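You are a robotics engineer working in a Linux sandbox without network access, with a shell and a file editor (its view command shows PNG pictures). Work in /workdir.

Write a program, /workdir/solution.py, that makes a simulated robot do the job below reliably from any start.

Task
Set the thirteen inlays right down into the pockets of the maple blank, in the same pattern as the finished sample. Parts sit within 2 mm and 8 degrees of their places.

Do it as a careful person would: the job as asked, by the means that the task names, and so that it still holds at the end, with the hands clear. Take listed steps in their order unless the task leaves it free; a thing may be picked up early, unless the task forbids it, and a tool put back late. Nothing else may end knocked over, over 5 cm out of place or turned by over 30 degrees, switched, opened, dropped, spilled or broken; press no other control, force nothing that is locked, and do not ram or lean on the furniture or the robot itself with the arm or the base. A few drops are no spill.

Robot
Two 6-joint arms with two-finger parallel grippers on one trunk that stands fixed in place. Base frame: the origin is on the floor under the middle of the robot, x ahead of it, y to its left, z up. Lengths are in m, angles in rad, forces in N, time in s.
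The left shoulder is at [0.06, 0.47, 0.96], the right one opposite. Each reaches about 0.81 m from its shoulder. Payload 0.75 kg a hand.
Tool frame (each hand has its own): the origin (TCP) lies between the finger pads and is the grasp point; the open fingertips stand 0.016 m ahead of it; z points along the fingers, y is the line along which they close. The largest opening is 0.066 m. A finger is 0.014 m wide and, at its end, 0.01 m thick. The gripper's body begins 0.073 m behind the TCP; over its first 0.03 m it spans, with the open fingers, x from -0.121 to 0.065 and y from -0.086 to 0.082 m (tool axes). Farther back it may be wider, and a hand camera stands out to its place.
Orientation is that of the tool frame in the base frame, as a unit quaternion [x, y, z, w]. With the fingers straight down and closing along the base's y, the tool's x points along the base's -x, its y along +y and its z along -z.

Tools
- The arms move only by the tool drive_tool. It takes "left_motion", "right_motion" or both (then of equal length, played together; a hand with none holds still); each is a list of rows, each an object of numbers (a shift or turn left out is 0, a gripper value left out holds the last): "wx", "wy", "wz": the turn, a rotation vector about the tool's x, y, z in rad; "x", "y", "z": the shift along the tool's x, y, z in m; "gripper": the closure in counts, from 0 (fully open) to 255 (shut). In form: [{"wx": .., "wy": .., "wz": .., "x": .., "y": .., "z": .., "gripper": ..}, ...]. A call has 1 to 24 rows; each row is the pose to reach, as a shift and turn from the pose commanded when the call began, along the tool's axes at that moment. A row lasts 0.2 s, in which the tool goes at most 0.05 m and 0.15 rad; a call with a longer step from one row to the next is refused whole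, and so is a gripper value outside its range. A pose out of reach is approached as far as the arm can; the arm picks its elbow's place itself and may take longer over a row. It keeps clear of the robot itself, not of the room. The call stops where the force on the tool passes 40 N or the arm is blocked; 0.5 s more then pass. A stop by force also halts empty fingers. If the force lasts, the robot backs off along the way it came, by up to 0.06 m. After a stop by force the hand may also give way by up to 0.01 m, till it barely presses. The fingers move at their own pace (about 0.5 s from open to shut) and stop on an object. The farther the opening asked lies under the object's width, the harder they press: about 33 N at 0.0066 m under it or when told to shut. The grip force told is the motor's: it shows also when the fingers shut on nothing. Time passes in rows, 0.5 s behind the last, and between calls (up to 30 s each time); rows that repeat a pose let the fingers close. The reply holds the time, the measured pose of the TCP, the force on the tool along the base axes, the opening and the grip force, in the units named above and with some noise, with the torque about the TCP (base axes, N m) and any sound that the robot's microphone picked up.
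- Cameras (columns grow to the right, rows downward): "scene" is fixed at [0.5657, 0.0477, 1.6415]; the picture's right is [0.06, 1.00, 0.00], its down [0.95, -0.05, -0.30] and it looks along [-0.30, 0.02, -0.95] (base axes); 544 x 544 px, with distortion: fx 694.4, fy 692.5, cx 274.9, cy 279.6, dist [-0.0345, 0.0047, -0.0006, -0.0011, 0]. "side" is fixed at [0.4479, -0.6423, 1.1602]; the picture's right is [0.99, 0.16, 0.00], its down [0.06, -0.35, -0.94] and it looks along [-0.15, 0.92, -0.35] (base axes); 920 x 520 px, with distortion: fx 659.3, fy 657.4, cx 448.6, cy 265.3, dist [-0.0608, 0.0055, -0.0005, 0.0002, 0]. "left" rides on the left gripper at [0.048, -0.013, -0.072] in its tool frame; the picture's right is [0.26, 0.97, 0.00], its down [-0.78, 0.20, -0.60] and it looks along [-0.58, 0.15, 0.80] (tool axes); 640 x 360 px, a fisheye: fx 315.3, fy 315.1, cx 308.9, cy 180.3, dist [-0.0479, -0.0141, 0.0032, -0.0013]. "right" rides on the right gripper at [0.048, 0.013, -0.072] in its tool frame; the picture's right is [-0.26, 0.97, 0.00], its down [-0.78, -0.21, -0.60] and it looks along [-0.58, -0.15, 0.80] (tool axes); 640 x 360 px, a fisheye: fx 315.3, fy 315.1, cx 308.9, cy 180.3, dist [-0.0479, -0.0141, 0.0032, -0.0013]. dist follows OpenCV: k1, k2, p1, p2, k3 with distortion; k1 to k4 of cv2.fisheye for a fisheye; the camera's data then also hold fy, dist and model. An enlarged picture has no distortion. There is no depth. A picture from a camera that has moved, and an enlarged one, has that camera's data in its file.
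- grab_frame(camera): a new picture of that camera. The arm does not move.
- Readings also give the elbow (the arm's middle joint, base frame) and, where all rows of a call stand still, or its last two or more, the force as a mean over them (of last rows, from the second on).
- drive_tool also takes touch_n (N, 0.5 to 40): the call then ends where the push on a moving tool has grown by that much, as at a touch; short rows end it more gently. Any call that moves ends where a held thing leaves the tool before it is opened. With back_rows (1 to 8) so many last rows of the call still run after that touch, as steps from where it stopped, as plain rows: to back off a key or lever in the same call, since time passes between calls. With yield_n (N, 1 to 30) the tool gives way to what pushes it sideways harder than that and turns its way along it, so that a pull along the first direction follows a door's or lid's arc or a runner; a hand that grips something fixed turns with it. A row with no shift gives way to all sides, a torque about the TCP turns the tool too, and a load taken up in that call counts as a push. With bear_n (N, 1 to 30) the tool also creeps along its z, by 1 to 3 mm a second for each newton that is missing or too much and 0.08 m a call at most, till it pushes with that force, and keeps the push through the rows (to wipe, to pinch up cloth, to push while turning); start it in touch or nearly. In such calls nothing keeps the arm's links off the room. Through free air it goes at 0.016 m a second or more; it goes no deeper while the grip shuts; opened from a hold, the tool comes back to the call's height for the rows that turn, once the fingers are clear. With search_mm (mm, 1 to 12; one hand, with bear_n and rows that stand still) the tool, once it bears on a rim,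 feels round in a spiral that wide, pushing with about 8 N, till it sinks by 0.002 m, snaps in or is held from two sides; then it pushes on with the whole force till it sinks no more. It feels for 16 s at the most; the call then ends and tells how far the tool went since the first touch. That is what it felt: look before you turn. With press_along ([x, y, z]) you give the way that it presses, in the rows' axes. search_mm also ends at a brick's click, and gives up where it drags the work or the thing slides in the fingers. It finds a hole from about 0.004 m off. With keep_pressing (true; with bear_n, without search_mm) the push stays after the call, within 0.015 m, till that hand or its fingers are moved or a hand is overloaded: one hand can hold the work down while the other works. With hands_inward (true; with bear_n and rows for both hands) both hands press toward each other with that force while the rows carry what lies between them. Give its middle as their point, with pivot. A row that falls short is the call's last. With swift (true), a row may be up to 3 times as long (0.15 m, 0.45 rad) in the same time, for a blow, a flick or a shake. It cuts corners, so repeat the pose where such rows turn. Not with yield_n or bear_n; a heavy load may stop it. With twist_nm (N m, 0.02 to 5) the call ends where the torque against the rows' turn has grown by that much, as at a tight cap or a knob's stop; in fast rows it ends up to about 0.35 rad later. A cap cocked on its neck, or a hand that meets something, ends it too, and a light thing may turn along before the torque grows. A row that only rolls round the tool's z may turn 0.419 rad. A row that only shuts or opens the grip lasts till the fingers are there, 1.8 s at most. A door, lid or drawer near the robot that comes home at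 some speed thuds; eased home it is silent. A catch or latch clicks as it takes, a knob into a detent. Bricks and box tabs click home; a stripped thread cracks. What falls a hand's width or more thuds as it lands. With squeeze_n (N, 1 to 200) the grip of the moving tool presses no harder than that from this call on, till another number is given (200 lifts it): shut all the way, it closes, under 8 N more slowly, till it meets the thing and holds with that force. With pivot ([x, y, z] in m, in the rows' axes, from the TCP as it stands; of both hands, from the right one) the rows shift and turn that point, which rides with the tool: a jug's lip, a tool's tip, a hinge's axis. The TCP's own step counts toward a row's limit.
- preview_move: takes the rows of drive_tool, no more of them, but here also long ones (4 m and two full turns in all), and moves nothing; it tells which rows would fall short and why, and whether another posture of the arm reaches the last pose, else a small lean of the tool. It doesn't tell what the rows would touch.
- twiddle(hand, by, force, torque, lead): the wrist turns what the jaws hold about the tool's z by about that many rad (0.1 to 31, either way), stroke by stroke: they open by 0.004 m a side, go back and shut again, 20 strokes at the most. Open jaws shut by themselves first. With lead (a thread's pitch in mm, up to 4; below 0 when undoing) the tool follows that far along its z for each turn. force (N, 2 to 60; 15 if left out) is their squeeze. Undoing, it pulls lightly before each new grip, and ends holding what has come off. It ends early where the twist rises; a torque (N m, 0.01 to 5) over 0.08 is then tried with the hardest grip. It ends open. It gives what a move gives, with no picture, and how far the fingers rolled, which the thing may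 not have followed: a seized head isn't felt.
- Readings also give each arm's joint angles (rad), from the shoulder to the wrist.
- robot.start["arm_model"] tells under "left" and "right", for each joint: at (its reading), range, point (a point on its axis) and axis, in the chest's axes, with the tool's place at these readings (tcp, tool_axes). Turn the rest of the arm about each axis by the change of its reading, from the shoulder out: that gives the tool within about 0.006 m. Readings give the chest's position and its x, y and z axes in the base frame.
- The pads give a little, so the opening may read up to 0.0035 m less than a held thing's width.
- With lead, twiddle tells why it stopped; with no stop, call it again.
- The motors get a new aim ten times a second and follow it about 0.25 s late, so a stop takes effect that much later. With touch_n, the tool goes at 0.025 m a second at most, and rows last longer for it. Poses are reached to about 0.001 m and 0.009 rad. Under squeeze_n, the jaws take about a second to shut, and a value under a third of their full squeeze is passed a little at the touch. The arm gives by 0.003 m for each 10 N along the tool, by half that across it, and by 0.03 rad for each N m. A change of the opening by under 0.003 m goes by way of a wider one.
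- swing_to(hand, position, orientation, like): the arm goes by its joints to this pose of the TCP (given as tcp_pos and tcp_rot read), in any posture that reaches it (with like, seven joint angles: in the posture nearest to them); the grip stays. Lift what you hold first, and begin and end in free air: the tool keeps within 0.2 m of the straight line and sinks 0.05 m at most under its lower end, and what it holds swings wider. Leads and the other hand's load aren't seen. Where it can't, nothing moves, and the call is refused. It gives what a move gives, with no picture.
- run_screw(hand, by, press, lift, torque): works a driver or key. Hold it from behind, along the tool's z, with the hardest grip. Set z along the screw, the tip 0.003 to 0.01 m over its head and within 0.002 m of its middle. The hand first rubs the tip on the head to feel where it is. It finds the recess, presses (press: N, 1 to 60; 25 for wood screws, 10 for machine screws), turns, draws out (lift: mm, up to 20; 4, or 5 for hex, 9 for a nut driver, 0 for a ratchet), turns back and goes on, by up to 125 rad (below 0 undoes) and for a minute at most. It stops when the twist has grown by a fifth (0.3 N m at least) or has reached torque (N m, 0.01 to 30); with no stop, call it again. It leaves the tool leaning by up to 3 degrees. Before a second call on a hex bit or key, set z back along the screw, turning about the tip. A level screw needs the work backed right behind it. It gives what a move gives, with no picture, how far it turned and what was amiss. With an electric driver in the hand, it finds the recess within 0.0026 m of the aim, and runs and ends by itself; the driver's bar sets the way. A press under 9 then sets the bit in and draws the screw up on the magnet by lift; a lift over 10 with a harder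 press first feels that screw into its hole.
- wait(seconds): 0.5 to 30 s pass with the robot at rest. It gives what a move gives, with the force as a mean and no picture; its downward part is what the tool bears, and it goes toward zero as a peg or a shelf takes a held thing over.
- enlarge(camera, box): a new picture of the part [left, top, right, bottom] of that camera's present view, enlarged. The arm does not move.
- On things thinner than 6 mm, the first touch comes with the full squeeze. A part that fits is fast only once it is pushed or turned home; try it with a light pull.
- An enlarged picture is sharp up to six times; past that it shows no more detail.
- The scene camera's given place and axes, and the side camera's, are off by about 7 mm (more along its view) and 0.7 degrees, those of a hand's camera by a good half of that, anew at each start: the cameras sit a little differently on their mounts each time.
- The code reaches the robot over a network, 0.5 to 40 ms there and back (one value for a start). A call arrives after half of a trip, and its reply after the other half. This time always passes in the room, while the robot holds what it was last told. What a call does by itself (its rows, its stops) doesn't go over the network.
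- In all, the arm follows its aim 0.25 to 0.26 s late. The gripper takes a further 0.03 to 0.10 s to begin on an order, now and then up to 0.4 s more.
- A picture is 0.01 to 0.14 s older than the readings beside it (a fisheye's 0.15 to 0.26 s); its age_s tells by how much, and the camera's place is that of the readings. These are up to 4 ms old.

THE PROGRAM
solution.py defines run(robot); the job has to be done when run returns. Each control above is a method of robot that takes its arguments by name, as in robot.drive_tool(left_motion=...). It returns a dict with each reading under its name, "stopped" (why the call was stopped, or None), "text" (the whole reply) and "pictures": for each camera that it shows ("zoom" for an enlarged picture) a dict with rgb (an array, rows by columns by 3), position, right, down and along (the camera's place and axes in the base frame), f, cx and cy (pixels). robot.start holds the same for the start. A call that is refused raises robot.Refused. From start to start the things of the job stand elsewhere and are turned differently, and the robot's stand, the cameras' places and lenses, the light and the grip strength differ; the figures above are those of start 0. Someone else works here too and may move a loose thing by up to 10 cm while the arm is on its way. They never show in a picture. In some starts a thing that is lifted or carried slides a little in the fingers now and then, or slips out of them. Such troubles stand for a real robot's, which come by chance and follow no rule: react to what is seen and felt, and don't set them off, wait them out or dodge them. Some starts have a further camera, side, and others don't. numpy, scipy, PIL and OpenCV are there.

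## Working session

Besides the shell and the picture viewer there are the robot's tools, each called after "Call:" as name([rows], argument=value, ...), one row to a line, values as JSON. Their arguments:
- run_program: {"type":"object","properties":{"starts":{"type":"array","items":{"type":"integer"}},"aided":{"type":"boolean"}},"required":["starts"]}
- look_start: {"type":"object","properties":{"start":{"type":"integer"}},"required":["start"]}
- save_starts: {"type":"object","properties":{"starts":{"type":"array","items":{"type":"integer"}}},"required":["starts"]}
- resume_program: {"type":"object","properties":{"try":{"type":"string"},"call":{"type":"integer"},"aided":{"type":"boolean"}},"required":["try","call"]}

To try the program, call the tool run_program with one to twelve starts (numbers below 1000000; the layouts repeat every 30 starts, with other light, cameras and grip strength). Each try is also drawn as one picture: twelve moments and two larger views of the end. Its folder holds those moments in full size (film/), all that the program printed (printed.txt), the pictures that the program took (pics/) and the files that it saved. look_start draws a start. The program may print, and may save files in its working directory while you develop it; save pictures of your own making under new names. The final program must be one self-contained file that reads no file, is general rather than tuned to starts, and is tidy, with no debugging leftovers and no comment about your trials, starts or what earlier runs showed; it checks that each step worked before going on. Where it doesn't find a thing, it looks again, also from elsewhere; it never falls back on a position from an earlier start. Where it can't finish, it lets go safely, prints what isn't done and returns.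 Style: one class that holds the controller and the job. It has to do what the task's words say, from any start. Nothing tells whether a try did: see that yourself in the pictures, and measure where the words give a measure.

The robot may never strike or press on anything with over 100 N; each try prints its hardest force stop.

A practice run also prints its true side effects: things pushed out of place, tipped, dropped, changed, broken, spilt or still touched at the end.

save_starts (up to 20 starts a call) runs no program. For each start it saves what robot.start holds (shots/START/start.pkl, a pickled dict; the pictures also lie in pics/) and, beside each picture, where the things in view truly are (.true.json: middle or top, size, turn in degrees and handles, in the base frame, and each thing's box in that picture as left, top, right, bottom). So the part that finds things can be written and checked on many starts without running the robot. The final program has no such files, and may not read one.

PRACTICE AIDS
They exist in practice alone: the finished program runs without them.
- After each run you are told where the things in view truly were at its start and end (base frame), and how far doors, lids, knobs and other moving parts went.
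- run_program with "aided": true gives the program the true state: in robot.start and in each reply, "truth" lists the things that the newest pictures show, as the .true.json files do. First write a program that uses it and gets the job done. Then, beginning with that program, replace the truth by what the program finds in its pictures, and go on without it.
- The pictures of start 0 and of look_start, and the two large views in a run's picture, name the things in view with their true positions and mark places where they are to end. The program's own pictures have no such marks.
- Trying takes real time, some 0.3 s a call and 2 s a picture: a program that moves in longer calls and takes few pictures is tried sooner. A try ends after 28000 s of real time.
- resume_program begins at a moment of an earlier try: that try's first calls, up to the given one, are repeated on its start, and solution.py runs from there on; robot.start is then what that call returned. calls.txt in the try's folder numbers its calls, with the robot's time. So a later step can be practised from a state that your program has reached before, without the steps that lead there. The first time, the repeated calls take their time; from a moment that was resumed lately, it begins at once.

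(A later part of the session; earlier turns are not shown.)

```bash
cd /workdir && sed -n 1,520p src/m_job.py
```

```text
# ---------------------------------------------------------------- the job

ZERO_SD = np.array([1.0, 0.3, 0.5, 2.2, 2.2, 2.0]) * DEG    # how far the joints' readings may be off
FLEX_SD = np.r_[np.full(3, 0.7 * MM), np.full(3, 0.4 * DEG)]  # what else is off, and changes with the posture
SQUEEZE, PAD_GIVE = 25, 1.1 * MM
SLIDE = 0.4                                                 # how far the tips slide outward for each length pressed in
MOST_TRIES, MOST_FAILURES, MOST_SETBACKS, MOST_SEARCHES, MOST_MISHAPS = 7, 7, 6, 8, 70
OUT_OF_TURN = 10                                            # the cost of filling a pocket before its turn
AWKWARD = 5                                                 # a plan that costs more is not tried twice as it is
BLANK_SLIDES = np.array([-32, -18, 0, 15]) * MM             # how far the blank may be slid from its place, across
HEADINGS, LEANS = (grid.ravel() for grid in np.meshgrid(np.arange(-8, 9) * 15 * DEG, np.arange(-2, 9) * 7 * DEG))


class Mishap(Exception):
    """A step did not work out."""


class InlaySetter:
    """Controls both arms and sets the inlays.

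    A Kalman filter holds the errors of both arms (joint zeros and flex) and the place of the blank; each picture
    of the blank from a hand's camera improves them.
    """

    def __init__(self, robot):
        self.robot = robot
        self.arms = {side: Record(side=side, zeros=slice(12 * k, 12 * k + 6), flex=slice(12 * k + 6, 12 * k + 12),
                                  joints=None, command=None, direction=np.zeros(6), doubt=5.0, parked=False, held=None,
                                  mount=CAMERA_MOUNTS[side], lens=robot.start['pictures'][side])
                     for k, side in enumerate(SIDES)}
        self.state = np.zeros(27)
        self.variance = np.diag(np.r_[ZERO_SD, FLEX_SD, ZERO_SD, FLEX_SD, 0, 0, 0] ** 2)
        self.bench = self.board = self.sample = self.scene_fix = None
        self.casts = {camera: np.zeros(2) for camera in (*SIDES, 'scene')}
        self.colours, self.earlier = [None] * len(POCKETS), []
        self.loose, self.setbacks, self.done, self.reviewed = [], [], set(), set()
        self.failures, self.searches, self.slid, self.troubled = np.zeros(len(POCKETS)), 0, 0.0, False
        self.take_readings(robot.start)

    # ------------------------------------------------------------ where things are

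    def call(self, control, **arguments):
        try:
            return getattr(self.robot, control)(**arguments)
        except self.robot.Refused as refusal:
            raise Mishap(f'{control} was refused: {refusal}') from refusal

    def take_readings(self, reply):
        for side, arm in self.arms.items():
            joints = np.array(reply[side + '_joint angles'])[[0, 1, 3, 4, 5, 6]] * JOINT_SIGNS[side]
            if arm.joints is not None:
                kept = np.exp(-np.abs(joints - arm.joints).max() / 0.3)
                self.state[arm.flex] *= kept
                self.variance[arm.flex] *= kept
                self.variance[:, arm.flex] *= kept
                self.variance[arm.flex, arm.flex] += np.diag(FLEX_SD ** 2) * (1 - kept ** 2)
            arm.joints, arm.opening = joints, reply[side + '_opening']

    def hand(self, arm):
        """Where the hand truly is, as far as that is known."""
        return moved(hand_at(arm.side, arm.joints + self.state[arm.zeros]), self.state[arm.flex])

    def posture(self, arm, hand):
        """The joint readings at which the hand truly has this pose."""
        return joints_for(arm.side, moved(hand, -self.state[arm.flex])) - self.state[arm.zeros]

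    def effort(self, arm, hands):
        return strain(joints_for(arm.side, hands) - self.state[arm.zeros])

    @property
    def blank(self):
        return shift(self.state[24:26], BLANK_HEIGHT) @ about('z', self.state[26])

    def doubt_blank(self, place_sd, turn_sd):
        self.variance[24:, 24:] += np.diag([place_sd, place_sd, turn_sd]) ** 2

    def assume_blank(self, at):
        self.state[24:] = twist(at)[[0, 1, 5]]
        self.doubt_blank(15 * MM, 1.5 * DEG)

    def seat(self, pocket):
        return self.blank @ SEATS[pocket]

    def fixtures(self):
        """What stands on the bench, as pairs of a solid and its pose."""
        if self.bench is None:
            return []
        return ([(solid, self.bench) for solid in NEIGHBOURS] + [(BLANK_BODY, self.blank), (BLANK_BASE, self.blank)]
                + [(SAMPLE_BODY, self.sample)] * (self.sample is not None))

    def room(self, without=None, filled=None):
        """Height maps of all that the hand has to keep clear of: first the robot's stand, then what is on the bench."""
        things = [box(rectangle(0.1, 0.7), shift(0.1, 0, 0), 0.845)]
        if self.bench is None:
            return height_maps(things + [box(rectangle(0.4, 0.6), shift(0.6, 0, 0), 0.85)])
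        things += [carry(at, solid.corners) for solid, at in self.fixtures()]
        if self.board is not None:
            things.append(box(BOARD_OUTLINE, self.board, BOARD_HEIGHT - 1 * MM))
        things += [carry(self.seat(k), SOLIDS[POCKETS[k][0]].corners) for k in (self.done if filled is None else filled)]
        things += [carry(inlay.pose, SOLIDS[inlay.shape].corners) for inlay in self.loose if inlay is not without]
        return height_maps(things)

    def floor_at(self, place):
        """The height of what a loose inlay at this place lies on."""
        if (np.abs(carry(inverse(self.blank), place)[:2]) < [20 * MM, 186 * MM]).all():
            return BLANK_HEIGHT
        if self.board is not None and (np.abs(carry(inverse(self.board), place)[:2]) < BOARD_OUTLINE.max(0)).all():
            return BOARD_HEIGHT
        return TABLE

    # ------------------------------------------------------------ moving

    def send(self, arm, commands, opening=None, **options):
        """Drives the arm through joint commands, in as many rows and calls as that needs."""
        rows = [arm.command]
        for command in commands:
            step = gap(hand_at(arm.side, rows[-1]) @ TCP, hand_at(arm.side, command) @ TCP)
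            count = 1 + int(max(np.linalg.norm(step[:3]) / 0.04, np.linalg.norm(step[3:]) / 0.125))
            rows += list(np.linspace(rows[-1], command, count + 1)[1:])
        grip = {} if opening is None else {'gripper': float(np.clip(255 * (1 - opening / WIDEST), 0, 255))}
        for first in range(1, len(rows), 24):
            batch, origin = rows[first:first + 24], inverse(hand_at(arm.side, arm.command) @ TCP)
            motion = [dict(zip(('x', 'y', 'z', 'wx', 'wy', 'wz'),
                               twist(origin @ hand_at(arm.side, row) @ TCP).tolist()), **grip) for row in batch]
            reply = self.call('drive_tool', **{arm.side + '_motion': motion}, **options)
            self.take_readings(reply)
            arm.command = batch[-1]
            if reply['stopped']:
                arm.command, arm.doubt = arm.joints, 5.0
                raise Mishap(f"the {arm.side} arm stopped: {reply['stopped']}")

    def follow(self, arm, path, free=True, **options):
        """Leads the joints along a path, commanding them ahead by their sag and friction.

        Rows are relative, so what the joints miss in free air is put down to the command that the next rows start from.
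        """
        commands, last = [], arm.joints
        arm.doubt += 0.1 + 8 * np.abs(path[-1] - last).max()
        for joints in path:
            arm.direction = np.where(np.abs(joints - last) > 0.0007, np.sign(joints - last), arm.direction)
            commands.append(joints - SAG + arm.direction * STICTION)
            last = joints
        self.send(arm, commands, **options)
        if free:
            arm.doubt /= 1 + arm.doubt
            arm.command = arm.command + arm.doubt * (arm.joints - last)

    def line(self, arm, end, step=8 * MM):
        start = self.hand(arm)
        span = gap(start, end)
        count = 1 + int(max(np.linalg.norm(span[:3]) / step, np.linalg.norm(span[3:]) / (6 * step)))
        return [self.posture(arm, between(start, end, (k + 1) / count)) for k in range(count)]

    def run_up(self, arm, hand):
        """Postures that bring each joint to this pose from the same side every time, as on the way down."""
        joints, above = self.posture(arm, hand), self.posture(arm, backed_off(hand, 3 * MM))
        behind = above - 0.003 * np.sign(joints - above + 0.0003)
        return [behind, behind, behind, joints, joints]

    def settle(self, arm, hand, across, height=np.inf):
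        """Brings the hand to a pose nearby, several times if need be, till it is within these bounds of it."""
        for _ in range(5):
            miss = gap(hand, self.hand(arm))
            if np.linalg.norm(miss[:2]) < across and abs(miss[2]) < min(height, 2 * across) and np.abs(miss[3:]).max() < 1.2 * DEG:
                break
            self.follow(arm, self.line(arm, backed_off(hand, 3 * MM))[:-1] + self.run_up(arm, hand))

    def withdraw(self, arm, distance, **options):
        self.follow(arm, self.line(arm, backed_off(self.hand(arm), distance), 4 * MM), **options)

    def travel(self, arm, hand, **options):
        """Takes the hand to a pose, in a bow over whatever lies between; the other arm makes way first."""
        for other in self.arms.values():
            if other is not arm:
                self.park(other)
        arm.parked = False
        start, end = arm.joints, self.posture(arm, hand)
        a, b = hand_at(arm.side, start)[:3, 3], hand_at(arm.side, end)[:3, 3]
        count = 1 + int(max(np.linalg.norm(b - a) / 0.035, np.abs(end - start)[3:].sum() / 0.16))
        top, maps = max(a[2], b[2], 0.83 * (count > 3)), self.room()
        points = hand_points(max(arm.opening, options.get('opening') or 0))
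        if arm.held:
            points = np.vstack([points, carry(arm.held.at, SOLIDS[arm.held.shape].corners)])
        for _ in range(3):
            path = [joints_to(arm.side, start + (end - start) * share, np.r_[(a + (b - a) * share)[:2], top])
                    for share in np.arange(count + 1) / count]
            hands = np.array([hand_at(arm.side, joints + self.state[arm.zeros]) for joints in path])
            lack = intrusion(maps, hands, points).max() + (28 * MM if count > 3 else 8 * MM)
            if lack < 1 * MM:
                break
            top += lack
        self.follow(arm, path[:1] + path + self.run_up(arm, hand), **options)

    def park(self, arm):
        """Takes the arm up and back, out of the other arm's way and out of the scene camera's view."""
        if arm.parked:
            return
        hand = self.hand(arm)
        if hand[2, 3] < 0.9:
            self.follow(arm, [joints_to(arm.side, arm.joints, np.r_[hand[:2, 3], 0.93])] * 2)
        joints = joints_for(arm.side, leaning([0.25, 0.85 * SHOULDERS[arm.side][1], 1.0], 0, 0))
        tool = hand_at(arm.side, joints) @ TCP
        self.take_readings(self.call('swing_to', hand=arm.side, position=tool[:3, 3].tolist(),
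                                     orientation=Rotation.from_matrix(tool[:3, :3]).as_quat().tolist(),
                                     like=np.insert(joints * JOINT_SIGNS[arm.side], 2, 0).tolist()))
        arm.command, arm.direction, arm.doubt, arm.parked = joints, np.zeros(6), 5.0, True

    def park_both(self):
        for arm in self.arms.values():
            self.park(arm)

    def set_fingers(self, arm, opening, **options):
        self.send(arm, [arm.command], opening=opening, **options)

    def widest_opening(self, maps, hand, width, choices):
        """The widest of these openings beyond the width that brings the fingers no nearer to anything."""
        depths = [max(intrusion(maps, hand[None], hand_points(width + extra))[1, 0], 0) for extra in choices]
        return width + max(extra for extra, depth in zip(choices, depths) if depth < depths[0] + 0.5 * MM)

    # ------------------------------------------------------------ looking

    def look(self, arm, target, width):
        """An enlarged picture, by the hand's camera, of about this width round a point."""
        hand, lens = self.hand(arm), arm.lens
        seen = carry(inverse(hand @ arm.mount), target)
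        angle = np.arctan2(np.hypot(*seen[:2]), seen[2])
        middle = [lens['cx'], lens['cy']] + lens['f'] * angle * (1 + lens['dist'][0] * angle ** 2) * unit(seen[:2])
        size = np.array(lens['rgb'].shape[1::-1])
        half = int(np.clip(lens['f'] * np.arctan2(width / 2, np.linalg.norm(seen)), 54, size.min() / 2))
        middle = np.clip(middle, half, size - half).astype(int)
        reply = self.call('enlarge', camera=arm.side, box=np.r_[middle - half, middle + half].tolist())
        picture = as_picture(reply['pictures']['zoom'])
        picture.at, picture.cast = hand @ arm.mount, self.casts[arm.side]
        block(picture, fingers(hand, arm.held.width + 0.2 * MM if arm.held else arm.opening))
        return picture

    def view(self, target, distance, width, arms=None, heading=None, lean=10 * DEG):
        """Takes a hand's camera to where it sees a point past the fingers, and returns the arm and the picture."""
        maps, options = self.room(), []
        for arm in arms or self.arms.values():
            ahead = shift(-arm.mount[:3, 3] - distance * unit([-0.3, -arm.mount[1, 3] / 0.1, 1]))
            hands = np.array([leaning(target, *angles) @ ahead for angles in zip(HEADINGS, LEANS)])
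            costs = self.effort(arm, hands) + 2 * (LEANS - lean) ** 2 + 0.2 * arm.parked
            costs += 0.05 * HEADINGS ** 2 if heading is None else 0.5 * (1 - np.cos(HEADINGS - heading))
            for spot in np.c_[ring(10 * MM, 6), np.full(6, -4 * MM)] + target:
                costs += 0.6 * hidden((hands @ arm.mount)[:, :3, 3], spot, self.fixtures())
            depths = intrusion(maps, hands, hand_points(40 * MM))[-1]
            costs += np.where(depths < -10 * MM, 0, np.inf)
            options.append((costs.min(), arm, hands[costs.argmin()]))
        cost, arm, hand = min(options, key=lambda option: option[0])
        if np.isinf(cost):
            if distance > 0.3:
                raise Mishap('no hand can look there')
            return self.view(target, distance + 0.025, width, arms, heading, lean)
        self.travel(arm, hand, opening=None if arm.held else 40 * MM)
        return arm, self.look(arm, target, width)

    def overview(self):
        """A picture of the bench by the scene camera, put together from enlargements."""
        self.park_both()
        whole, side, shots = as_picture(self.robot.start['pictures']['scene']), 190, []
        region = pixels(whole, box(rectangle(0.21, 0.28), self.bench @ shift(-0.01, 0, 0), TABLE)).astype(np.float32)
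        size = np.array(whole.rgb.shape[1::-1])
        low, high = np.clip(region.min(0), 0, size - side), np.clip(region.max(0), side, size) - side
        counts = 1 + np.ceil(np.maximum(high - low, 0) / (side - 6)).astype(int)
        for corner in itertools.product(*(np.linspace(*ends).astype(int) for ends in zip(low, high, counts))):
< truncated lines 267-274 >
...core > 0.4:
                self.scene_fix, self.casts['scene'] = self.blank @ inverse(at), colour_cast([picture], at, MAPLE_FROM_ABOVE)
        if self.scene_fix is not None:
            picture.at, picture.cast = self.scene_fix @ picture.at, self.casts['scene']
            self.find_sample(picture)
            self.follow_blank(picture)
        self.find_board(picture)
        return picture

    def follow_blank(self, picture):
        """Notices in an overview whether the blank has been moved, and where to."""
        free = picture.free
        block(picture, [] if self.sample is None else [(SAMPLE_BODY, self.sample)])
        image, picture.free, picture.bodies = contrast(picture, 25), free, []
        here = match_row(picture, image, self.blank, (4 * MM, 4 * MM), np.arange(-2, 3) * 0.5 * DEG)
        anywhere = match_row(picture, image, self.bench, (0.16, 0.16), np.arange(-45, 46) * DEG)
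        if anywhere[0] > max(0.35, here[0] + 0.08):
            self.assume_blank(anywhere[1])

    def sweep(self, targets):
        """Pictures of the bench: first by the scene camera, then by the hands, from over each of these points."""
        yield self.overview()
        for target in targets():
            yield self.view(target, 0.22, 0.3)[1]

    def find_own_fingertips(self, arm):
        """Measures where the hand's camera sits, from the outline of the open fingers."""
        given, edges = inverse(CAMERA_MOUNTS[arm.side]), finger_edges(arm.opening)
        picture = self.look(arm, carry(self.hand(arm), [0, 0, -0.01]), 0.12)
        guess = slide(picture, [shift(0, 0, z * MM) @ given for z in (0, -4, 4, -8, 8)], lambda _: edges, 14 * MM,
                      0.6 * MM)
        fit = fit_pose(picture, guess, lambda _: edges, spread(8 * MM, 0.1 * DEG), [2 * MM, 1 * MM, 0.5 * MM], given)
        if fit.support > 0.6:
            arm.mount = inverse(fit.at)
        return fit.support > 0.6

    def fit_blank(self, arm, picture, pocket, reach=4 * MM, guess=None):
        """Fits the blank round a pocket and learns from that; returns whether it was found."""
        near = shift(POCKETS[pocket][1][:3, 3])
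        expected = inverse(picture.at) @ self.blank @ near
        start = expected if guess is None else inverse(picture.at) @ guess @ near
        eye = carry(near, inverse(start)[:3, 3])
        parts = [BLANK_EDGES, some(BASE_EDGES, ~hidden(BASE_EDGES.points, eye, [(BLANK_BODY, pose())], 0.7 * MM))]
        for k, (shape, _) in enumerate(POCKETS):
            edges = placed(visible_edges(SOLIDS[shape], carry(inverse(SEATS[k]), eye)), SEATS[k])
            edges.blur += 0.15 * MM
            parts.append(some(edges, edges.points[:, 2] > 0.5 * MM) if k in self.done else POCKET_EDGES[k])
        model = joined(parts)
        model = some(model, ~hidden(model.points, eye, [(SOLIDS[POCKETS[k][0]], SEATS[k]) for k in self.done], -0.4 * MM))
        model = placed(model, inverse(near))
        bodies = [(solid, inverse(picture.at) @ at) for solid, at in picture.bodies]

        def edges_for(at):
            return some(model, ~hidden(carry(at, model.points), np.zeros(3), bodies, 0.7 * MM))

        def fitted(share):
            first = slide(picture, [shift(unit(start[:3, 3]) * reach * share) @ start], edges_for, reach, 0.6 * MM)
            return fit_pose(picture, first, edges_for, spread(reach, 6 * reach),
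                            [0.6 * reach, 2 * MM, 1 * MM, 0.5 * MM], start)

        fit = fitted(0)
        if fit.count < 200 or fit.support < 0.8:
            fit = max([fit, *map(fitted, (-0.5, 0.5, -1, 1))], key=lambda other: other.evidence)
        if fit.support < 0.5 or fit.count < 12:
            return False
        self.learn(arm, self.blank @ near, twist(inverse(expected) @ fit.at), fit.information)
        picture.at = self.hand(arm) @ arm.mount
        picture.bodies = [(solid, picture.at @ at) for solid, at in bodies]
        return True

    def learn(self, arm, spot, surprise, information):
        """Updates the filter: a spot of the blank was seen off its expected pose by surprise, in its own axes."""
        hand, joint_rates = chain(arm.side, arm.joints + self.state[arm.zeros])
        lever, rates = np.eye(6), np.zeros((6, 27))
        lever[:3, 3:] = np.cross(np.eye(3), spot[:3, 3] - hand[:3, 3]).T
        rates[:, arm.zeros], rates[:, arm.flex] = -lever @ joint_rates, -lever
        rates[:, 24:] = np.c_[np.eye(6)[:, :2], np.r_[np.cross(UP, spot[:3, 3] - self.blank[:3, 3]), UP]]
        rates = np.kron(np.eye(2), spot[:3, :3].T) @ rates
        noise = np.linalg.inv(information + spread(0.05, 0.5)) + np.linalg.inv(spread(0.25 * MM, 0.2 * DEG))
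        if surprise @ np.linalg.solve(rates @ self.variance @ rates.T + noise, surprise) > 25:
            self.doubt_blank(np.linalg.norm(surprise[:2]), abs(surprise[5]))
        gain = self.variance @ rates.T @ np.linalg.inv(rates @ self.variance @ rates.T + noise)
        self.state += gain @ surprise
        self.variance -= gain @ rates @ self.variance

    def sight_blank(self, arm, pocket, search, turn_range):
        """Looks for the blank from well above a pocket, and learns from it; returns whether it was found."""
        _, picture = self.view(carry(self.blank, POCKETS[pocket][1][:3, 3]), 0.2, 0.3, [arm], heading=0)
        score, at = match_row(picture, contrast(picture, 25), self.blank, (search, search),
                              np.arange(-turn_range, turn_range, 0.7 * DEG))
        return score > 0.2 and self.fit_blank(arm, picture, pocket, 8 * MM, at)

    def find_blank(self):
        """Finds the blank anywhere on the bench, by the fixed cameras or else by the hands."""
        self.park_both()
        middle, turns = shift(0.55, 0, BLANK_HEIGHT), np.arange(-30, 31) * DEG
        for camera in ('scene', 'side', 'left', 'right'):
            if camera in SIDES:
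                picture = self.view(carry(middle, [0, 0.2 * SHOULDERS[camera][1], 0]), 0.3, 0.6, [self.arms[camera]])[1]
            elif camera in self.robot.start['pictures']:
                picture = as_picture(self.call('grab_frame', camera=camera)['pictures'][camera])
            else:
                continue
            size = 11 * MM * picture.f / np.linalg.norm(picture.at[:3, 3] - middle[:3, 3])
            score, at = match_row(picture, contrast(picture, size), middle, (0.2, 0.25), turns)
            if score > 0.45:
                self.bench = at if self.bench is None else self.bench
                return self.assume_blank(at)
        raise Mishap('the blank is not in sight')

    def calibrate(self, arm):
        """Measures the arm's errors on the blank, from afar and then closely in several postures."""
        outer = len(POCKETS) - 2 if arm.side == 'left' else 1
        inner, inward = (outer + 6) // 2, -np.sign(SHOULDERS[arm.side][1])
        for place in ([0.4, -0.14 * inward, 0.93], [0.45, -0.1 * inward, 0.9], [0.36, -0.2 * inward, 0.96]):
            self.travel(arm, leaning(place, 0, 0.3), opening=WIDEST)
            if self.find_own_fingertips(arm):
                break
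        if not any(self.sight_blank(arm, pocket, 0.05, 8 * DEG) for pocket in (inner, outer, 6)):
            raise Mishap(f'the {arm.side} hand does not see the blank')
        pictures = []
        for pocket, heading, lean in ((inner, 0.7, 0.2), (outer, 1.7, 0), (outer, -0.6, 0.1), (inner, 0.4, 0.7)):
            _, picture = self.view(carry(self.blank, POCKETS[pocket][1][:3, 3]), 0.135, 0.13, [arm], heading * inward, lean)
            if self.fit_blank(arm, picture, pocket, 12 * MM):
                pictures.append(picture)
        self.casts[arm.side] = colour_cast(pictures, self.blank, MAPLE)

    def find_sample(self, picture):
        """Finds the sample as a row of bright-coloured patches behind the blank; returns whether the picture shows it."""
        image = (1 - 2 * np.max([paint(picture, colour) for colour in HUES], 0)) * picture.free
        places = [] if self.sample is None else [(self.sample, (0.015, 0.015), np.arange(-3, 4))]
        places.append((shift(0.11, 0, SAMPLE_HEIGHT - BLANK_HEIGHT) @ self.blank, (0.065, 0.12), np.arange(-25, 26)))
        for frame, search, turns in places:
            score, at = match_row(picture, image, frame, search, turns * DEG)
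            if score > 0.23:
                if not self.earlier and self.sample is not None and np.abs(gap(self.sample, at)[:2]).max() > 16 * MM:
                    self.colours = [None] * len(POCKETS)
                self.sample = at
                return True
        return False

    def read_sample(self, picture):
        """Reads the colours of those inlays of the sample that the picture shows."""
        if not self.find_sample(picture):
            return
        tints = [paint(picture, colour, 0.8) for colour in COLOURS]
        for k, (_, pocket) in enumerate(POCKETS):
            spots = pixels(picture, carry(self.sample @ pocket, np.c_[ring(1.5 * MM, 8), np.zeros(8)]))
            if inside(picture, spots).all() and sample(picture.free.astype(np.float32), spots).min() > 0.9:
                shares = np.array([sample(tint, spots).mean() for tint in tints])
                if shares.max() > 0.7 and shares.sum() - shares.max() < 0.3:
                    self.colours[k] = COLOURS[shares.argmax()]

    def learn_pattern(self):
        def targets():
            for k in (3, 9, 1, 11, 6, 0, 12, 4, 8):
                if None in self.colours[max(k - 2, 0):k + 3]:
                    guess = shift(0.11, 0, 0.02) @ self.blank if self.sample is None else self.sample
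                    yield carry(guess, POCKETS[k][1][:3, 3])

        pictures = []
        for picture in self.sweep(targets):
            self.read_sample(picture)
            pictures.append(picture)
            if None not in self.colours:
                return pictures[0]
        raise Mishap('the pattern of the sample cannot be read')

    def kind(self, pocket):
        return self.colours[pocket], POCKETS[pocket][0]

    def find_board(self, picture):
        """Finds the felt board as the place where its outline holds the most white."""
        lab, frame = picture.lab, shift(-0.1, 0, BOARD_HEIGHT - BLANK_HEIGHT) @ self.bench
        white = ((np.hypot(lab[..., 1], lab[..., 2]) < 14) & (lab[..., 0] > 0.75 * np.percentile(lab[..., 0], 97)))
        template = np.pad(np.ones((38, 177), np.float32), 4, constant_values=-2)
        score, at = match_row(picture, white.astype(np.float32), frame, (0.12, 0.12), np.arange(-30, 31) * DEG,
                              template=template)
        if score > 0.4:
            self.board = at

    def ground(self, picture, pixel):
        """Where a loose inlay seen at this pixel would be, and how the ground is there: see find_inlays."""
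        place = on_plane(picture, pixel, BLANK_HEIGHT + THICKNESS / 2)
        if (np.abs(carry(inverse(self.blank), place)[:2]) < [21 * MM, 160 * MM]).all():
            taken = any(np.linalg.norm(place - self.seat(k)[:3, 3]) < 12 * MM for k in self.done)
            return None if taken else place, None
        place = on_plane(picture, pixel, BOARD_HEIGHT + THICKNESS / 2)
        if self.floor_at(place) != BOARD_HEIGHT:
            place = on_plane(picture, pixel, TABLE + THICKNESS / 2)
        if hidden(place[None], picture.at[:3, 3], self.fixtures(), 2.5 * MM)[0]:
            return None, None
        steps = np.c_[ring(19 * MM, 48), np.zeros(48)]
        rises = np.array([self.floor_at(place + step) for step in steps]) - self.floor_at(place)
        downhill = None if self.board is None or rises.max() > 10 * MM else unit(-rises @ steps)
        x, y, _ = carry(inverse(self.bench), place)
        return place if -0.2 < x < 0.2 and -0.29 < y < 0.31 else None, downhill

    def rest_on_floor(self, inlay, eye):
        """Slides a found inlay along the line of sight till it touches what it lies on; returns whether it can."""
        solid, ray = SOLIDS[inlay.shape], inlay.pose[:3, 3] - eye
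        corners = carry(inlay.pose, solid.corners)
        floor = self.floor_at(inlay.pose[:3, 3] if inlay.resting else corners[corners[:, 2].argmin()])
        if not inlay.resting:
            floor = TABLE if floor == BOARD_HEIGHT else floor - 2 * MM * (floor == BLANK_HEIGHT)
        inlay.pose = shift(ray * (floor - lowest(inlay.shape, inlay.pose)) / ray[2]) @ inlay.pose
        height_sd, tilt_sd = (0.7 * MM, 0.5 * DEG) if inlay.resting else (2 * MM, 5 * DEG)
        inlay.variance = in_frame(scatter([3 * MM, 3 * MM, height_sd], [tilt_sd, tilt_sd, 4 * DEG]), inlay.pose[:3, :3])
        if floor > BOARD_HEIGHT:
            return self.floor_at(inlay.pose[:3, 3]) == BLANK_HEIGHT
        return min(clearance(*body, carry(inlay.pose, solid.points)).min() for body in self.fixtures()) > -4 * MM

    def note_inlays(self, picture, near=None, radius=np.inf):
        """Finds the loose inlays in a picture, or those near a point, and brings the list of them up to date."""
        def ground(pixel):
            place, downhill = self.ground(picture, pixel)
            far = place is not None and near is not None and np.linalg.norm((place - near)[:2]) > radius
            return None if far else place, downhill

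        kinds = sorted({self.kind(k) for k in range(len(POCKETS)) if k not in self.done})
        found = [inlay for inlay in find_inlays(picture, kinds, ground) if self.rest_on_floor(inlay, picture.at[:3, 3])]
        self.loose = found + [old for old in self.loose if all(apart(old, new) > 12 * MM for new in found)]
        return found

    def presume(self, colour, shape, at, support):
        """Notes a loose inlay that has not been seen there, but should be there."""
        self.loose.append(Record(colour=colour, shape=shape, pose=at, support=support, resting=False,
                                 variance=scatter(2 * MM, 5 * DEG)))
        return self.loose[-1]

    def forget(self, inlay):
        self.loose = [other for other in self.loose if other is not inlay]

    def setbacks_with(self, inlay):
        """How often such an inlay could not be found, reached or gripped at this place."""
        return sum(alike(inlay, other) for other in self.setbacks)

    def candidates(self, kind):
        """The likeliest loose inlays of a kind and the empty pockets for them, both from right to left."""
        pockets = [k for k in range(len(POCKETS)) if k not in self.done and self.kind(k) == kind]
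        inlays = [inlay for inlay in self.loose if kind_of(inlay) == kind and self.setbacks_with(inlay) < MOST_SETBACKS]
        inlays.sort(key=lambda inlay: 0.25 * self.setbacks_with(inlay) - inlay.support)
        return sorted(inlays[:len(pockets)], key=lambda inlay: inlay.pose[1, 3]), pockets

    def lacking(self):
        """The kinds of which fewer loose inlays are known, and not in doubt, than there are empty pockets."""
        kinds = [self.kind(k) for k in self.open_pockets()]
```

```bash
cd /workdir && sed -n 520,830p src/m_job.py
```

```text
        kinds = [self.kind(k) for k in self.open_pockets()]
        known = [kind_of(inlay) for inlay in self.loose if not self.setbacks_with(inlay)]
        return {kind for kind in kinds if known.count(kind) < kinds.count(kind)}

    def survey(self, overview):
        """Lists the loose inlays anew; where the overview shows too few, those seen before are kept in mind."""
        former, self.loose = self.loose, []
        self.note_inlays(overview)
        lacking = self.lacking()
        for old in former:
            if kind_of(old) in lacking and not any(alike(old, new) for new in self.loose):
                old.support = 0.4
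                self.loose.append(old)

    def search(self):
        """Looks the bench over with the hands, from another side each time, till no inlay is lacking."""
        self.searches += 1
        self.survey(self.overview())
        swing = (0.6, 0, 1.2, -1.2)[self.searches % 4]
        for y, xs in ((0.15, (-0.15, -0.04, 0.06)), (0, (0.06, -0.04, -0.15)), (-0.15, (-0.15, -0.04, 0.06))):
            for x in xs:
                if self.lacking():
                    target = carry(self.bench, [x, y, TABLE - BLANK_HEIGHT])
                    self.note_inlays(self.view(target, 0.22, 0.3, heading=swing - 5 * y, lean=0)[1])

    # ------------------------------------------------------------ planning

    def rate(self, maps, arm, hands, widths, extra, ceilings=np.inf):
        """A cost for each hand pose, with the fingers opening by extra from a width; infinite from its ceiling on."""
        tilts, eye = slant(hands), hands[:, 2, :3] @ unit(arm.mount[:3, 3])
        costs = 0.7 * tilts ** 2 + 3 * hands[:, 2, 1] ** 2 + 2 * np.maximum(0.6 - eye, 0) ** 2
        costs[(tilts > 64 * DEG) | (costs >= ceilings)] = np.inf
        if np.isfinite(costs).any():
            costs[np.isfinite(costs)] += self.effort(arm, hands[np.isfinite(costs)])
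        costs[costs >= ceilings] = np.inf
        for width in np.unique(widths[np.isfinite(costs)]):
            chosen = np.flatnonzero(np.isfinite(costs) & (widths == width))
            for part in np.array_split(chosen, 1 + len(chosen) // 200):
                costs[part] += crowding(maps, hands[part], width, width + extra)
        return costs

    def best_hand(self, maps, hands, tolls, width, extra):
        """The arm and the hand pose, of these, that cost the least."""
        costs = {side: self.rate(maps, arm, hands, np.full(len(hands), width), extra) + tolls + 0.2 * arm.parked
                 for side, arm in self.arms.items()}
        side = min(costs, key=lambda side: costs[side].min())
        if np.isinf(costs[side].min()):
            raise Mishap('no hand gets at the blank there')
        return self.arms[side], hands[costs[side].argmin()]

    def deliveries(self, maps, arm, shape, grasps, goals, known=None):
        """For each grasp, the cheapest way to one of the goals, or the known one: its cost and the inlay's pose."""
        count = len(grasps.hands)
        best = known or Record(costs=np.full(count, np.inf), poses=np.zeros((count, 4, 4)), goals=np.full(count, None))
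        spins, ks = (grid.ravel() for grid in np.meshgrid(range(len(SYMMETRIES[shape])), range(count), indexing='ij'))
        for goal in sorted((goal for goal in goals if np.isfinite(goal.cost)), key=lambda goal: goal.cost):
            upright = goal.at @ SYMMETRIES[shape][spins]
            for tip in goal.tips:
                poses = tipped(shape, upright, (upright @ grasps.hands[ks])[:, :3, 1], tip) if tip else upright
                toll = goal.cost + 4 * tip ** 2
                costs = toll + self.rate(maps, arm, shift(0, 0, 1 * MM) @ poses @ grasps.hands[ks], grasps.widths[ks],
                                         2.5 * MM, best.costs[ks] - toll)
                rows = costs.reshape(-1, count).argmin(0) * count + np.arange(count)
                better = costs[rows] < best.costs
                best.costs[better], best.poses[better], best.goals[better] = costs[rows][better], poses[rows][better], goal
        return best

    def best_pick(self, maps, shape, at, onward):
        """The cheapest way to take up an inlay that lies so, given each arm's deliveries."""
        grasps, best = GRASPS[shape], Record(cost=np.inf)
        for side, ways in onward.items():
            arm, tolls = self.arms[side], ways.costs + grasps.costs + 0.1 * self.arms[side].parked
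            spins, ks = (grid.ravel() for grid in np.meshgrid(range(len(SYMMETRIES[shape])), np.flatnonzero(tolls < best.cost)))
            for roll in np.array([0, 12, -12, 22, -22]) * DEG if len(ks) else ():
                hands = at @ SYMMETRIES[shape][spins] @ grasps.hands[ks] @ about('x', roll)
                extra = grasps.roll_prices[ks] * roll ** 2
                costs = tolls[ks] + extra + self.rate(maps, arm, hands, grasps.widths[ks], 8 * MM, best.cost - tolls[ks] - extra)
                row = costs.argmin()
                if costs[row] < best.cost:
                    k = ks[row]
                    best = Record(cost=costs[row], arm=arm, hand=hands[row], spin=SYMMETRIES[shape][spins[row]],
                                  grasp=grasps.hands[k], width=grasps.widths[k], goal=ways.goals[k], end=ways.poses[k].copy())
        return best

    def resting_places(self, maps, shape, lying=None):
        """Goals where an inlay can be set down with room round it: flat, or lying as in that pose."""
        x, y = np.meshgrid(np.arange(-0.17, -0.05, 0.005), np.arange(-0.2, 0.2, 0.005))
        places = carry(self.bench, np.c_[x.ravel(), y.ravel(), np.zeros(x.size)])
        cells = tuple(np.round((places[:, :2] - MAP_CORNER) / MM).astype(int).T)
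        board, table = (ndimage.distance_transform_edt(np.abs(maps[0] - level) < 0.1 * MM)[cells] * MM
                        for level in (BOARD_HEIGHT - 1 * MM, TABLE))
        merits = np.minimum(np.maximum(board, table), 30 * MM) - 6 * MM * (table > 0) - 0.06 * np.abs(places[:, 1])
        spots = []
        for k in np.argsort(-merits)[:400]:
            if len(spots) < 3 and all(np.linalg.norm((places[k] - spot)[:2]) > 0.05 for spot in spots):
                spots.append(places[k])
        if lying is None:
            most = min(TOPPLING[shape] - 14 * DEG, 28 * DEG)
            attitude, yaws, tips = pose(), np.arange(0, 360 / len(SPINS[shape]), 20), most * np.array([0, 0.5, -0.5, 1, -1])
        else:
            attitude, yaws, tips = pose(lying[:3, :3]), np.arange(0, 360, 30), [0]
        return [Record(at=laid(shape, shift(spot) @ about('z', yaw * DEG) @ attitude, self.floor_at(spot)), tips=tips,
                       cost=0.0, pocket=None) for spot in spots for yaw in yaws]

    def seat_goals(self, pocket):
        """Goals in a pocket: upright or, at a cost, a little tilted, which lets the arm reach farther."""
        shape, entries = POCKETS[pocket][0], [(np.zeros(3), 0.0)]
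        for axis, sign in ((0, 1), (0, -1), (1, -1)):
            entries += [(SEATS[pocket][axis, :3] * sign * angle, 0.8 + 40 * angle ** 2)
                        for angle in np.array([5, 9, 12, 16]) * DEG
                        if OUTLINES[shape][:, 1 - axis].max() * np.sin(angle) < 2.4 * MM]
        return [Record(at=self.seat(pocket) @ in_pocket(shape, tilt), tilt=tilt, tips=[0], cost=cost, pocket=pocket)
                for tilt, cost in entries]

    def plan(self, inlay, pocket):
        """How to take an inlay up, and where to: to its pocket, or first to a place where it can be taken anew."""
        shape, maps, goals, onward = inlay.shape, self.room(inlay), self.seat_goals(pocket), {}
        on_side = inlay.resting and abs(inlay.pose[2, 2]) < 0.5
        for enough, lying in ((2.5, None), (7 if on_side else np.inf, inlay.pose), (np.inf, None)):
            onward = {side: self.deliveries(maps, arm, shape, GRASPS[shape], goals, onward.get(side))
                      for side, arm in self.arms.items()}
            best = self.best_pick(maps, shape, inlay.pose, onward)
            if best.cost <= enough:
                return best
            goals = self.resting_places(maps, shape, lying)
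            for goal in goals:
                goal.cost = 1.2 + self.best_pick(maps, shape, goal.at, onward).cost

    def order_pockets(self):
        """Settles which of each two neighbouring pockets is filled first, so that the fingers have the most room."""
        def cost(pocket, filled):
            shape, maps = POCKETS[pocket][0], self.room(filled=filled)
            return min(50, *((self.deliveries(maps, arm, shape, GRASPS[shape], self.seat_goals(pocket)).costs
                              + GRASPS[shape].costs).min() for arm in self.arms.values()))

        orders = {True: (0.0, [])}
        for pocket in range(len(POCKETS)):
            options = {later: [(total + cost(pocket, filled), earlier + [filled])
                               for first, (total, earlier) in orders.items()
                               for filled in [[pocket - 1] * (not first) + [pocket + 1] * later]]
                       for later in (False, True)[:len(POCKETS) - pocket]}
            orders = {later: min(ways) for later, ways in options.items()}
        self.earlier = orders[False][1]

    def next_task(self):
        """A pocket whose turn it is, an inlay for it and a plan; awkward inlays wait till there is more room.

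        An inlay that seems out of reach still gets a closer look before a pocket is filled out of turn.
        """
        pockets, best = self.open_pockets(), Record(cost=np.inf)
        tolls = {k: self.failures[k] + OUT_OF_TURN * len(set(self.earlier[k]) & set(pockets)) for k in pockets}
        for pocket in sorted(pockets, key=tolls.get):
            inlays, alternatives = self.candidates(self.kind(pocket))
            if len(inlays) == len(alternatives) and self.failures[pocket] < 2:
                inlays = [inlays[alternatives.index(pocket)]]
            for inlay in inlays if best.cost > tolls[pocket] + 4 else ():
                plan = self.plan(inlay, pocket)
                cost = min(plan.cost, 0.8 * OUT_OF_TURN) + tolls[pocket] + 3 * self.setbacks_with(inlay)
                if cost < best.cost:
                    best = Record(cost=cost, pocket=pocket, inlay=inlay, plan=plan)
        return best

    def open_pockets(self):
        return [k for k in range(len(POCKETS)) if k not in self.done and self.failures[k] < MOST_FAILURES]

    # ------------------------------------------------------------ handling an inlay

    def inspect(self, inlay, plan):
        """Looks closely at a loose inlay, from several sides till two sightings agree, and returns it as found anew."""
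        arms, heading, attempt, sightings = None, 0, self.setbacks_with(inlay), [inlay]
        if np.isfinite(plan.cost):
            arms, heading = [plan.arm], np.arctan2(-plan.hand[1, 0], -plan.hand[0, 0])
        for count, swing in enumerate(np.roll([0, 0.8, -0.8, 1.5, -1.5], -2 * attempt)[:4]):
            place = sightings[-1].pose[:3, 3]
            _, picture = self.view(place, 0.135, 0.1, arms, heading + swing)
            found = [other for other in self.note_inlays(picture, place, 0.035) if kind_of(other) == kind_of(inlay)]
            if found:
                sightings.append(min(found, key=lambda other: apart(other, inlay) - 0.05 * other.support))
                if any(unlike(inlay.shape, old.pose, sightings[-1].pose) < 12 * DEG for old in sightings[:-1]):
                    sightings[1:] = sightings[-1:]
                    break
            elif count and len(sightings) == 1 and attempt % 2 and inlay.support > 0.6:
                self.loose = [inlay] + [other for other in self.loose if apart(other, inlay) > 12 * MM]
                return inlay
            elif count and len(sightings) == 1:
                self.forget(inlay)
                raise Mishap(f'the {name(inlay)} is not where it was seen')
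        best = max(sightings[1:], key=lambda other: other.merit / other.count)
        self.loose = [best] + [other for other in self.loose if other is not inlay and apart(other, best) > 12 * MM]
        return best

    def track(self, arm, inlay, reach):
        """Looks at the inlay that the hand is about to take, and corrects its pose."""
        picture = self.look(arm, inlay.pose[:3, 3], 0.06)
        slack = in_frame(scatter([0.4 * reach, 0.4 * reach, 0], [0, 0, 1.5 * DEG]), inlay.pose[:3, :3])
        fit = refit_inlay(picture, inlay, inlay.pose, inlay.variance + slack, reach)
        if fit.support < 0.65:
            starts = [shift(*aside, 0) @ inlay.pose for aside in ((0, 0), *ring(0.6 * reach, 6))]
            fit = max([fit] + [refit_inlay(picture, inlay, start, inlay.variance + slack, 0) for start in starts],
                      key=lambda other: other.merit)
        if fit.support < 0.5:
            raise Mishap(f'the {name(inlay)} is not under the hand')
        inlay.pose, inlay.variance = fit.pose, fit.variance

    def pick(self, inlay, plan):
        """Comes down over an inlay by sight, grips it and lifts it."""
        arm, relative = plan.arm, inverse(inlay.pose) @ plan.hand
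        opening = self.widest_opening(self.room(inlay), plan.hand, plan.width, np.array([8, 11, 14]) * MM)
        self.travel(arm, backed_off(plan.hand, 16 * MM), opening=opening)
        self.track(arm, inlay, 6 * MM)
        self.settle(arm, backed_off(inlay.pose @ relative, 9 * MM), 2 * MM)
        for _ in range(3):
            self.settle(arm, inlay.pose @ relative, 1.6 * MM, 0.8 * MM)
            self.track(arm, inlay, 3 * MM)
            miss = gap(inlay.pose @ relative, self.hand(arm))
            if np.linalg.norm(miss[:2]) < 2.2 * MM and abs(miss[2]) < 1.2 * MM:
                break
        self.set_fingers(arm, 0, squeeze_n=SQUEEZE)
        if abs(arm.opening + PAD_GIVE - plan.width) > 2.2 * MM:
            self.set_fingers(arm, max(opening, arm.opening + 6 * MM))
            raise Mishap(f'the fingers did not close on the {name(inlay)} as they should')
        in_pads = twist(inverse(self.hand(arm)) @ inlay.pose @ plan.spin @ plan.grasp) * [1, 0, 1, 0, 1, 0]
        at = untwist(in_pads) @ inverse(plan.grasp)
        arm.held = Record(colour=inlay.colour, shape=inlay.shape, width=plan.width, at=at, gripped=at,
                          first=at)
        self.forget(inlay)
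        self.withdraw(arm, 12 * MM)

    def refit_held(self, arm, picture):
        """Measures how the inlay sits in the fingers, where it may have slid or turned; returns whether it is seen."""
        held, hand = arm.held, self.hand(arm)
        variance = in_frame(scatter([1 * MM, 0.2 * MM, 1 * MM], [0.7 * DEG, 1.5 * DEG, 1.5 * DEG]), held.gripped[:3, :3])

        def worth(fit):
            return fit.merit - 0.9 * fit.count * np.linalg.norm(gap(hand @ held.gripped, fit.pose)[3:])

        fit = refit_inlay(picture, held, hand @ held.gripped, variance, 0)
        if fit.support < 0.7 or np.linalg.norm(gap(hand @ held.gripped, fit.pose)[:3]) > 1.2 * MM:
            sight = unit((held.at[:3, 3] - arm.mount[:3, 3]) * [1, 0, 1])
            guesses = [hand @ moved(held.gripped, np.r_[sight * ahead * MM, 0, angle * DEG, 0])
                       for ahead in (0, 4, -4) for angle in (0, 10, -10, 22, -22)]
            slid = max((refit_inlay(picture, held, guess, 9 * variance, 7 * MM) for guess in guesses),
                       key=worth)
            if worth(slid) > worth(fit) + 0.1 * fit.count and slid.support > 0.6:
                fit, held.gripped = slid, inverse(hand) @ slid.pose
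        if fit.support > 0.45:
            held.at = inverse(hand) @ fit.pose
        return fit.support > 0.45

    def best_delivery(self, arm, goals):
        """The cheapest way to bring the inlay, as it sits in the fingers now, to one of the goals."""
        held = arm.held
        grasp = Record(hands=inverse(held.at)[None], widths=np.array([held.width]))
        ways = self.deliveries(self.room(), arm, held.shape, grasp, goals)
        return Record(cost=ways.costs[0], end=ways.poses[0], goal=ways.goals[0])

    def let_go(self, arm):
        """Opens the fingers as far as there is room, and lifts the hand off."""
        width, arm.held = max(arm.held.width, arm.opening), None
        self.set_fingers(arm, self.widest_opening(self.room(), self.hand(arm), width, np.array([3, 5, 8, 12]) * MM))
        self.withdraw(arm, 14 * MM)

    def set_down(self, arm, end=None):
        """Sets the held inlay down in that pose, or else wherever that is easy."""
        held = arm.held
        if end is None:
            way = self.best_delivery(arm, self.resting_places(self.room(), held.shape))
            end = way.end
            if np.isinf(way.cost):
                spot = self.resting_places(self.room(), held.shape)[0].at[:3, 3]
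                end = leaning(spot, -np.arctan2(SHOULDERS[arm.side][1], spot[0]), 0.3) @ held.at
                end = laid(held.shape, end, self.floor_at(spot) + 3 * MM)
        floor, hand = lowest(held.shape, end), end @ inverse(held.at)
        self.travel(arm, shift(0, 0, 18 * MM) @ hand)
        self.refit_held(arm, self.look(arm, carry(self.hand(arm), held.at[:3, 3]), 0.06))
        hand = laid(held.shape, hand @ held.at, floor) @ inverse(held.at)
        self.settle(arm, shift(0, 0, 4 * MM) @ hand, 2 * MM)
        self.follow(arm, self.line(arm, shift(0, 0, -1 * MM) @ hand, 2 * MM), free=False)
        self.let_go(arm)
        return self.presume(held.colour, held.shape, end, 0.7)

    def slide_blank(self, near, across):
        """Takes the blank by its sides, near a point if it can, and slides it across the bench by this much."""
        width, along = np.ptp(BLANK_TOP[:, 0]), carry(inverse(self.blank), near)[1]
        grips = np.array([leaning([0, y, -8 * MM], heading, lean) for y in np.arange(-6, 7) * 26 * MM
                          for heading in (-np.pi / 2, np.pi / 2) for lean in np.arange(-6, 9) * 6 * DEG])
        arm, hand = self.best_hand(self.room(), self.blank @ grips, 8 * np.abs(grips[:, 1, 3] - along / 2),
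                                   width + 4 * MM, 12 * MM)
        relative = inverse(self.blank) @ hand
        pocket = np.argmin([abs(at[1, 3] - relative[1, 3]) for _, at in POCKETS])
        self.travel(arm, shift(0, 0, 24 * MM) @ hand, opening=width + 18 * MM)
        self.require_blank(arm, self.look(arm, hand[:3, 3], 0.14), pocket, 5 * MM)
        self.settle(arm, self.blank @ relative, 2 * MM)
        try:
            self.set_fingers(arm, 0, squeeze_n=SQUEEZE)
            start, way = self.hand(arm), self.blank[:3, 0]
            if abs(arm.opening + PAD_GIVE - width) > 3 * MM:
                raise Mishap('the fingers did not close on the blank as they should')
            self.follow(arm, self.line(arm, shift(way * (across + np.sign(across) * 3 * MM)) @ start, 3 * MM), free=False)
            slid = gap(start, self.hand(arm))[:3] @ way
            self.slid += slid
            self.assume_blank(shift(way * slid) @ self.blank)
        finally:
            self.set_fingers(arm, width + 18 * MM)
        self.withdraw(arm, 25 * MM)
        self.overview()
        if not self.sight_blank(arm, pocket, 0.03, 8 * DEG):
            raise Mishap('the blank is not where it was slid to')

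    def make_room(self, inlay, pocket, plan):
        """Slides the blank a little if that frees an inlay which it hems in; returns whether it did."""
```

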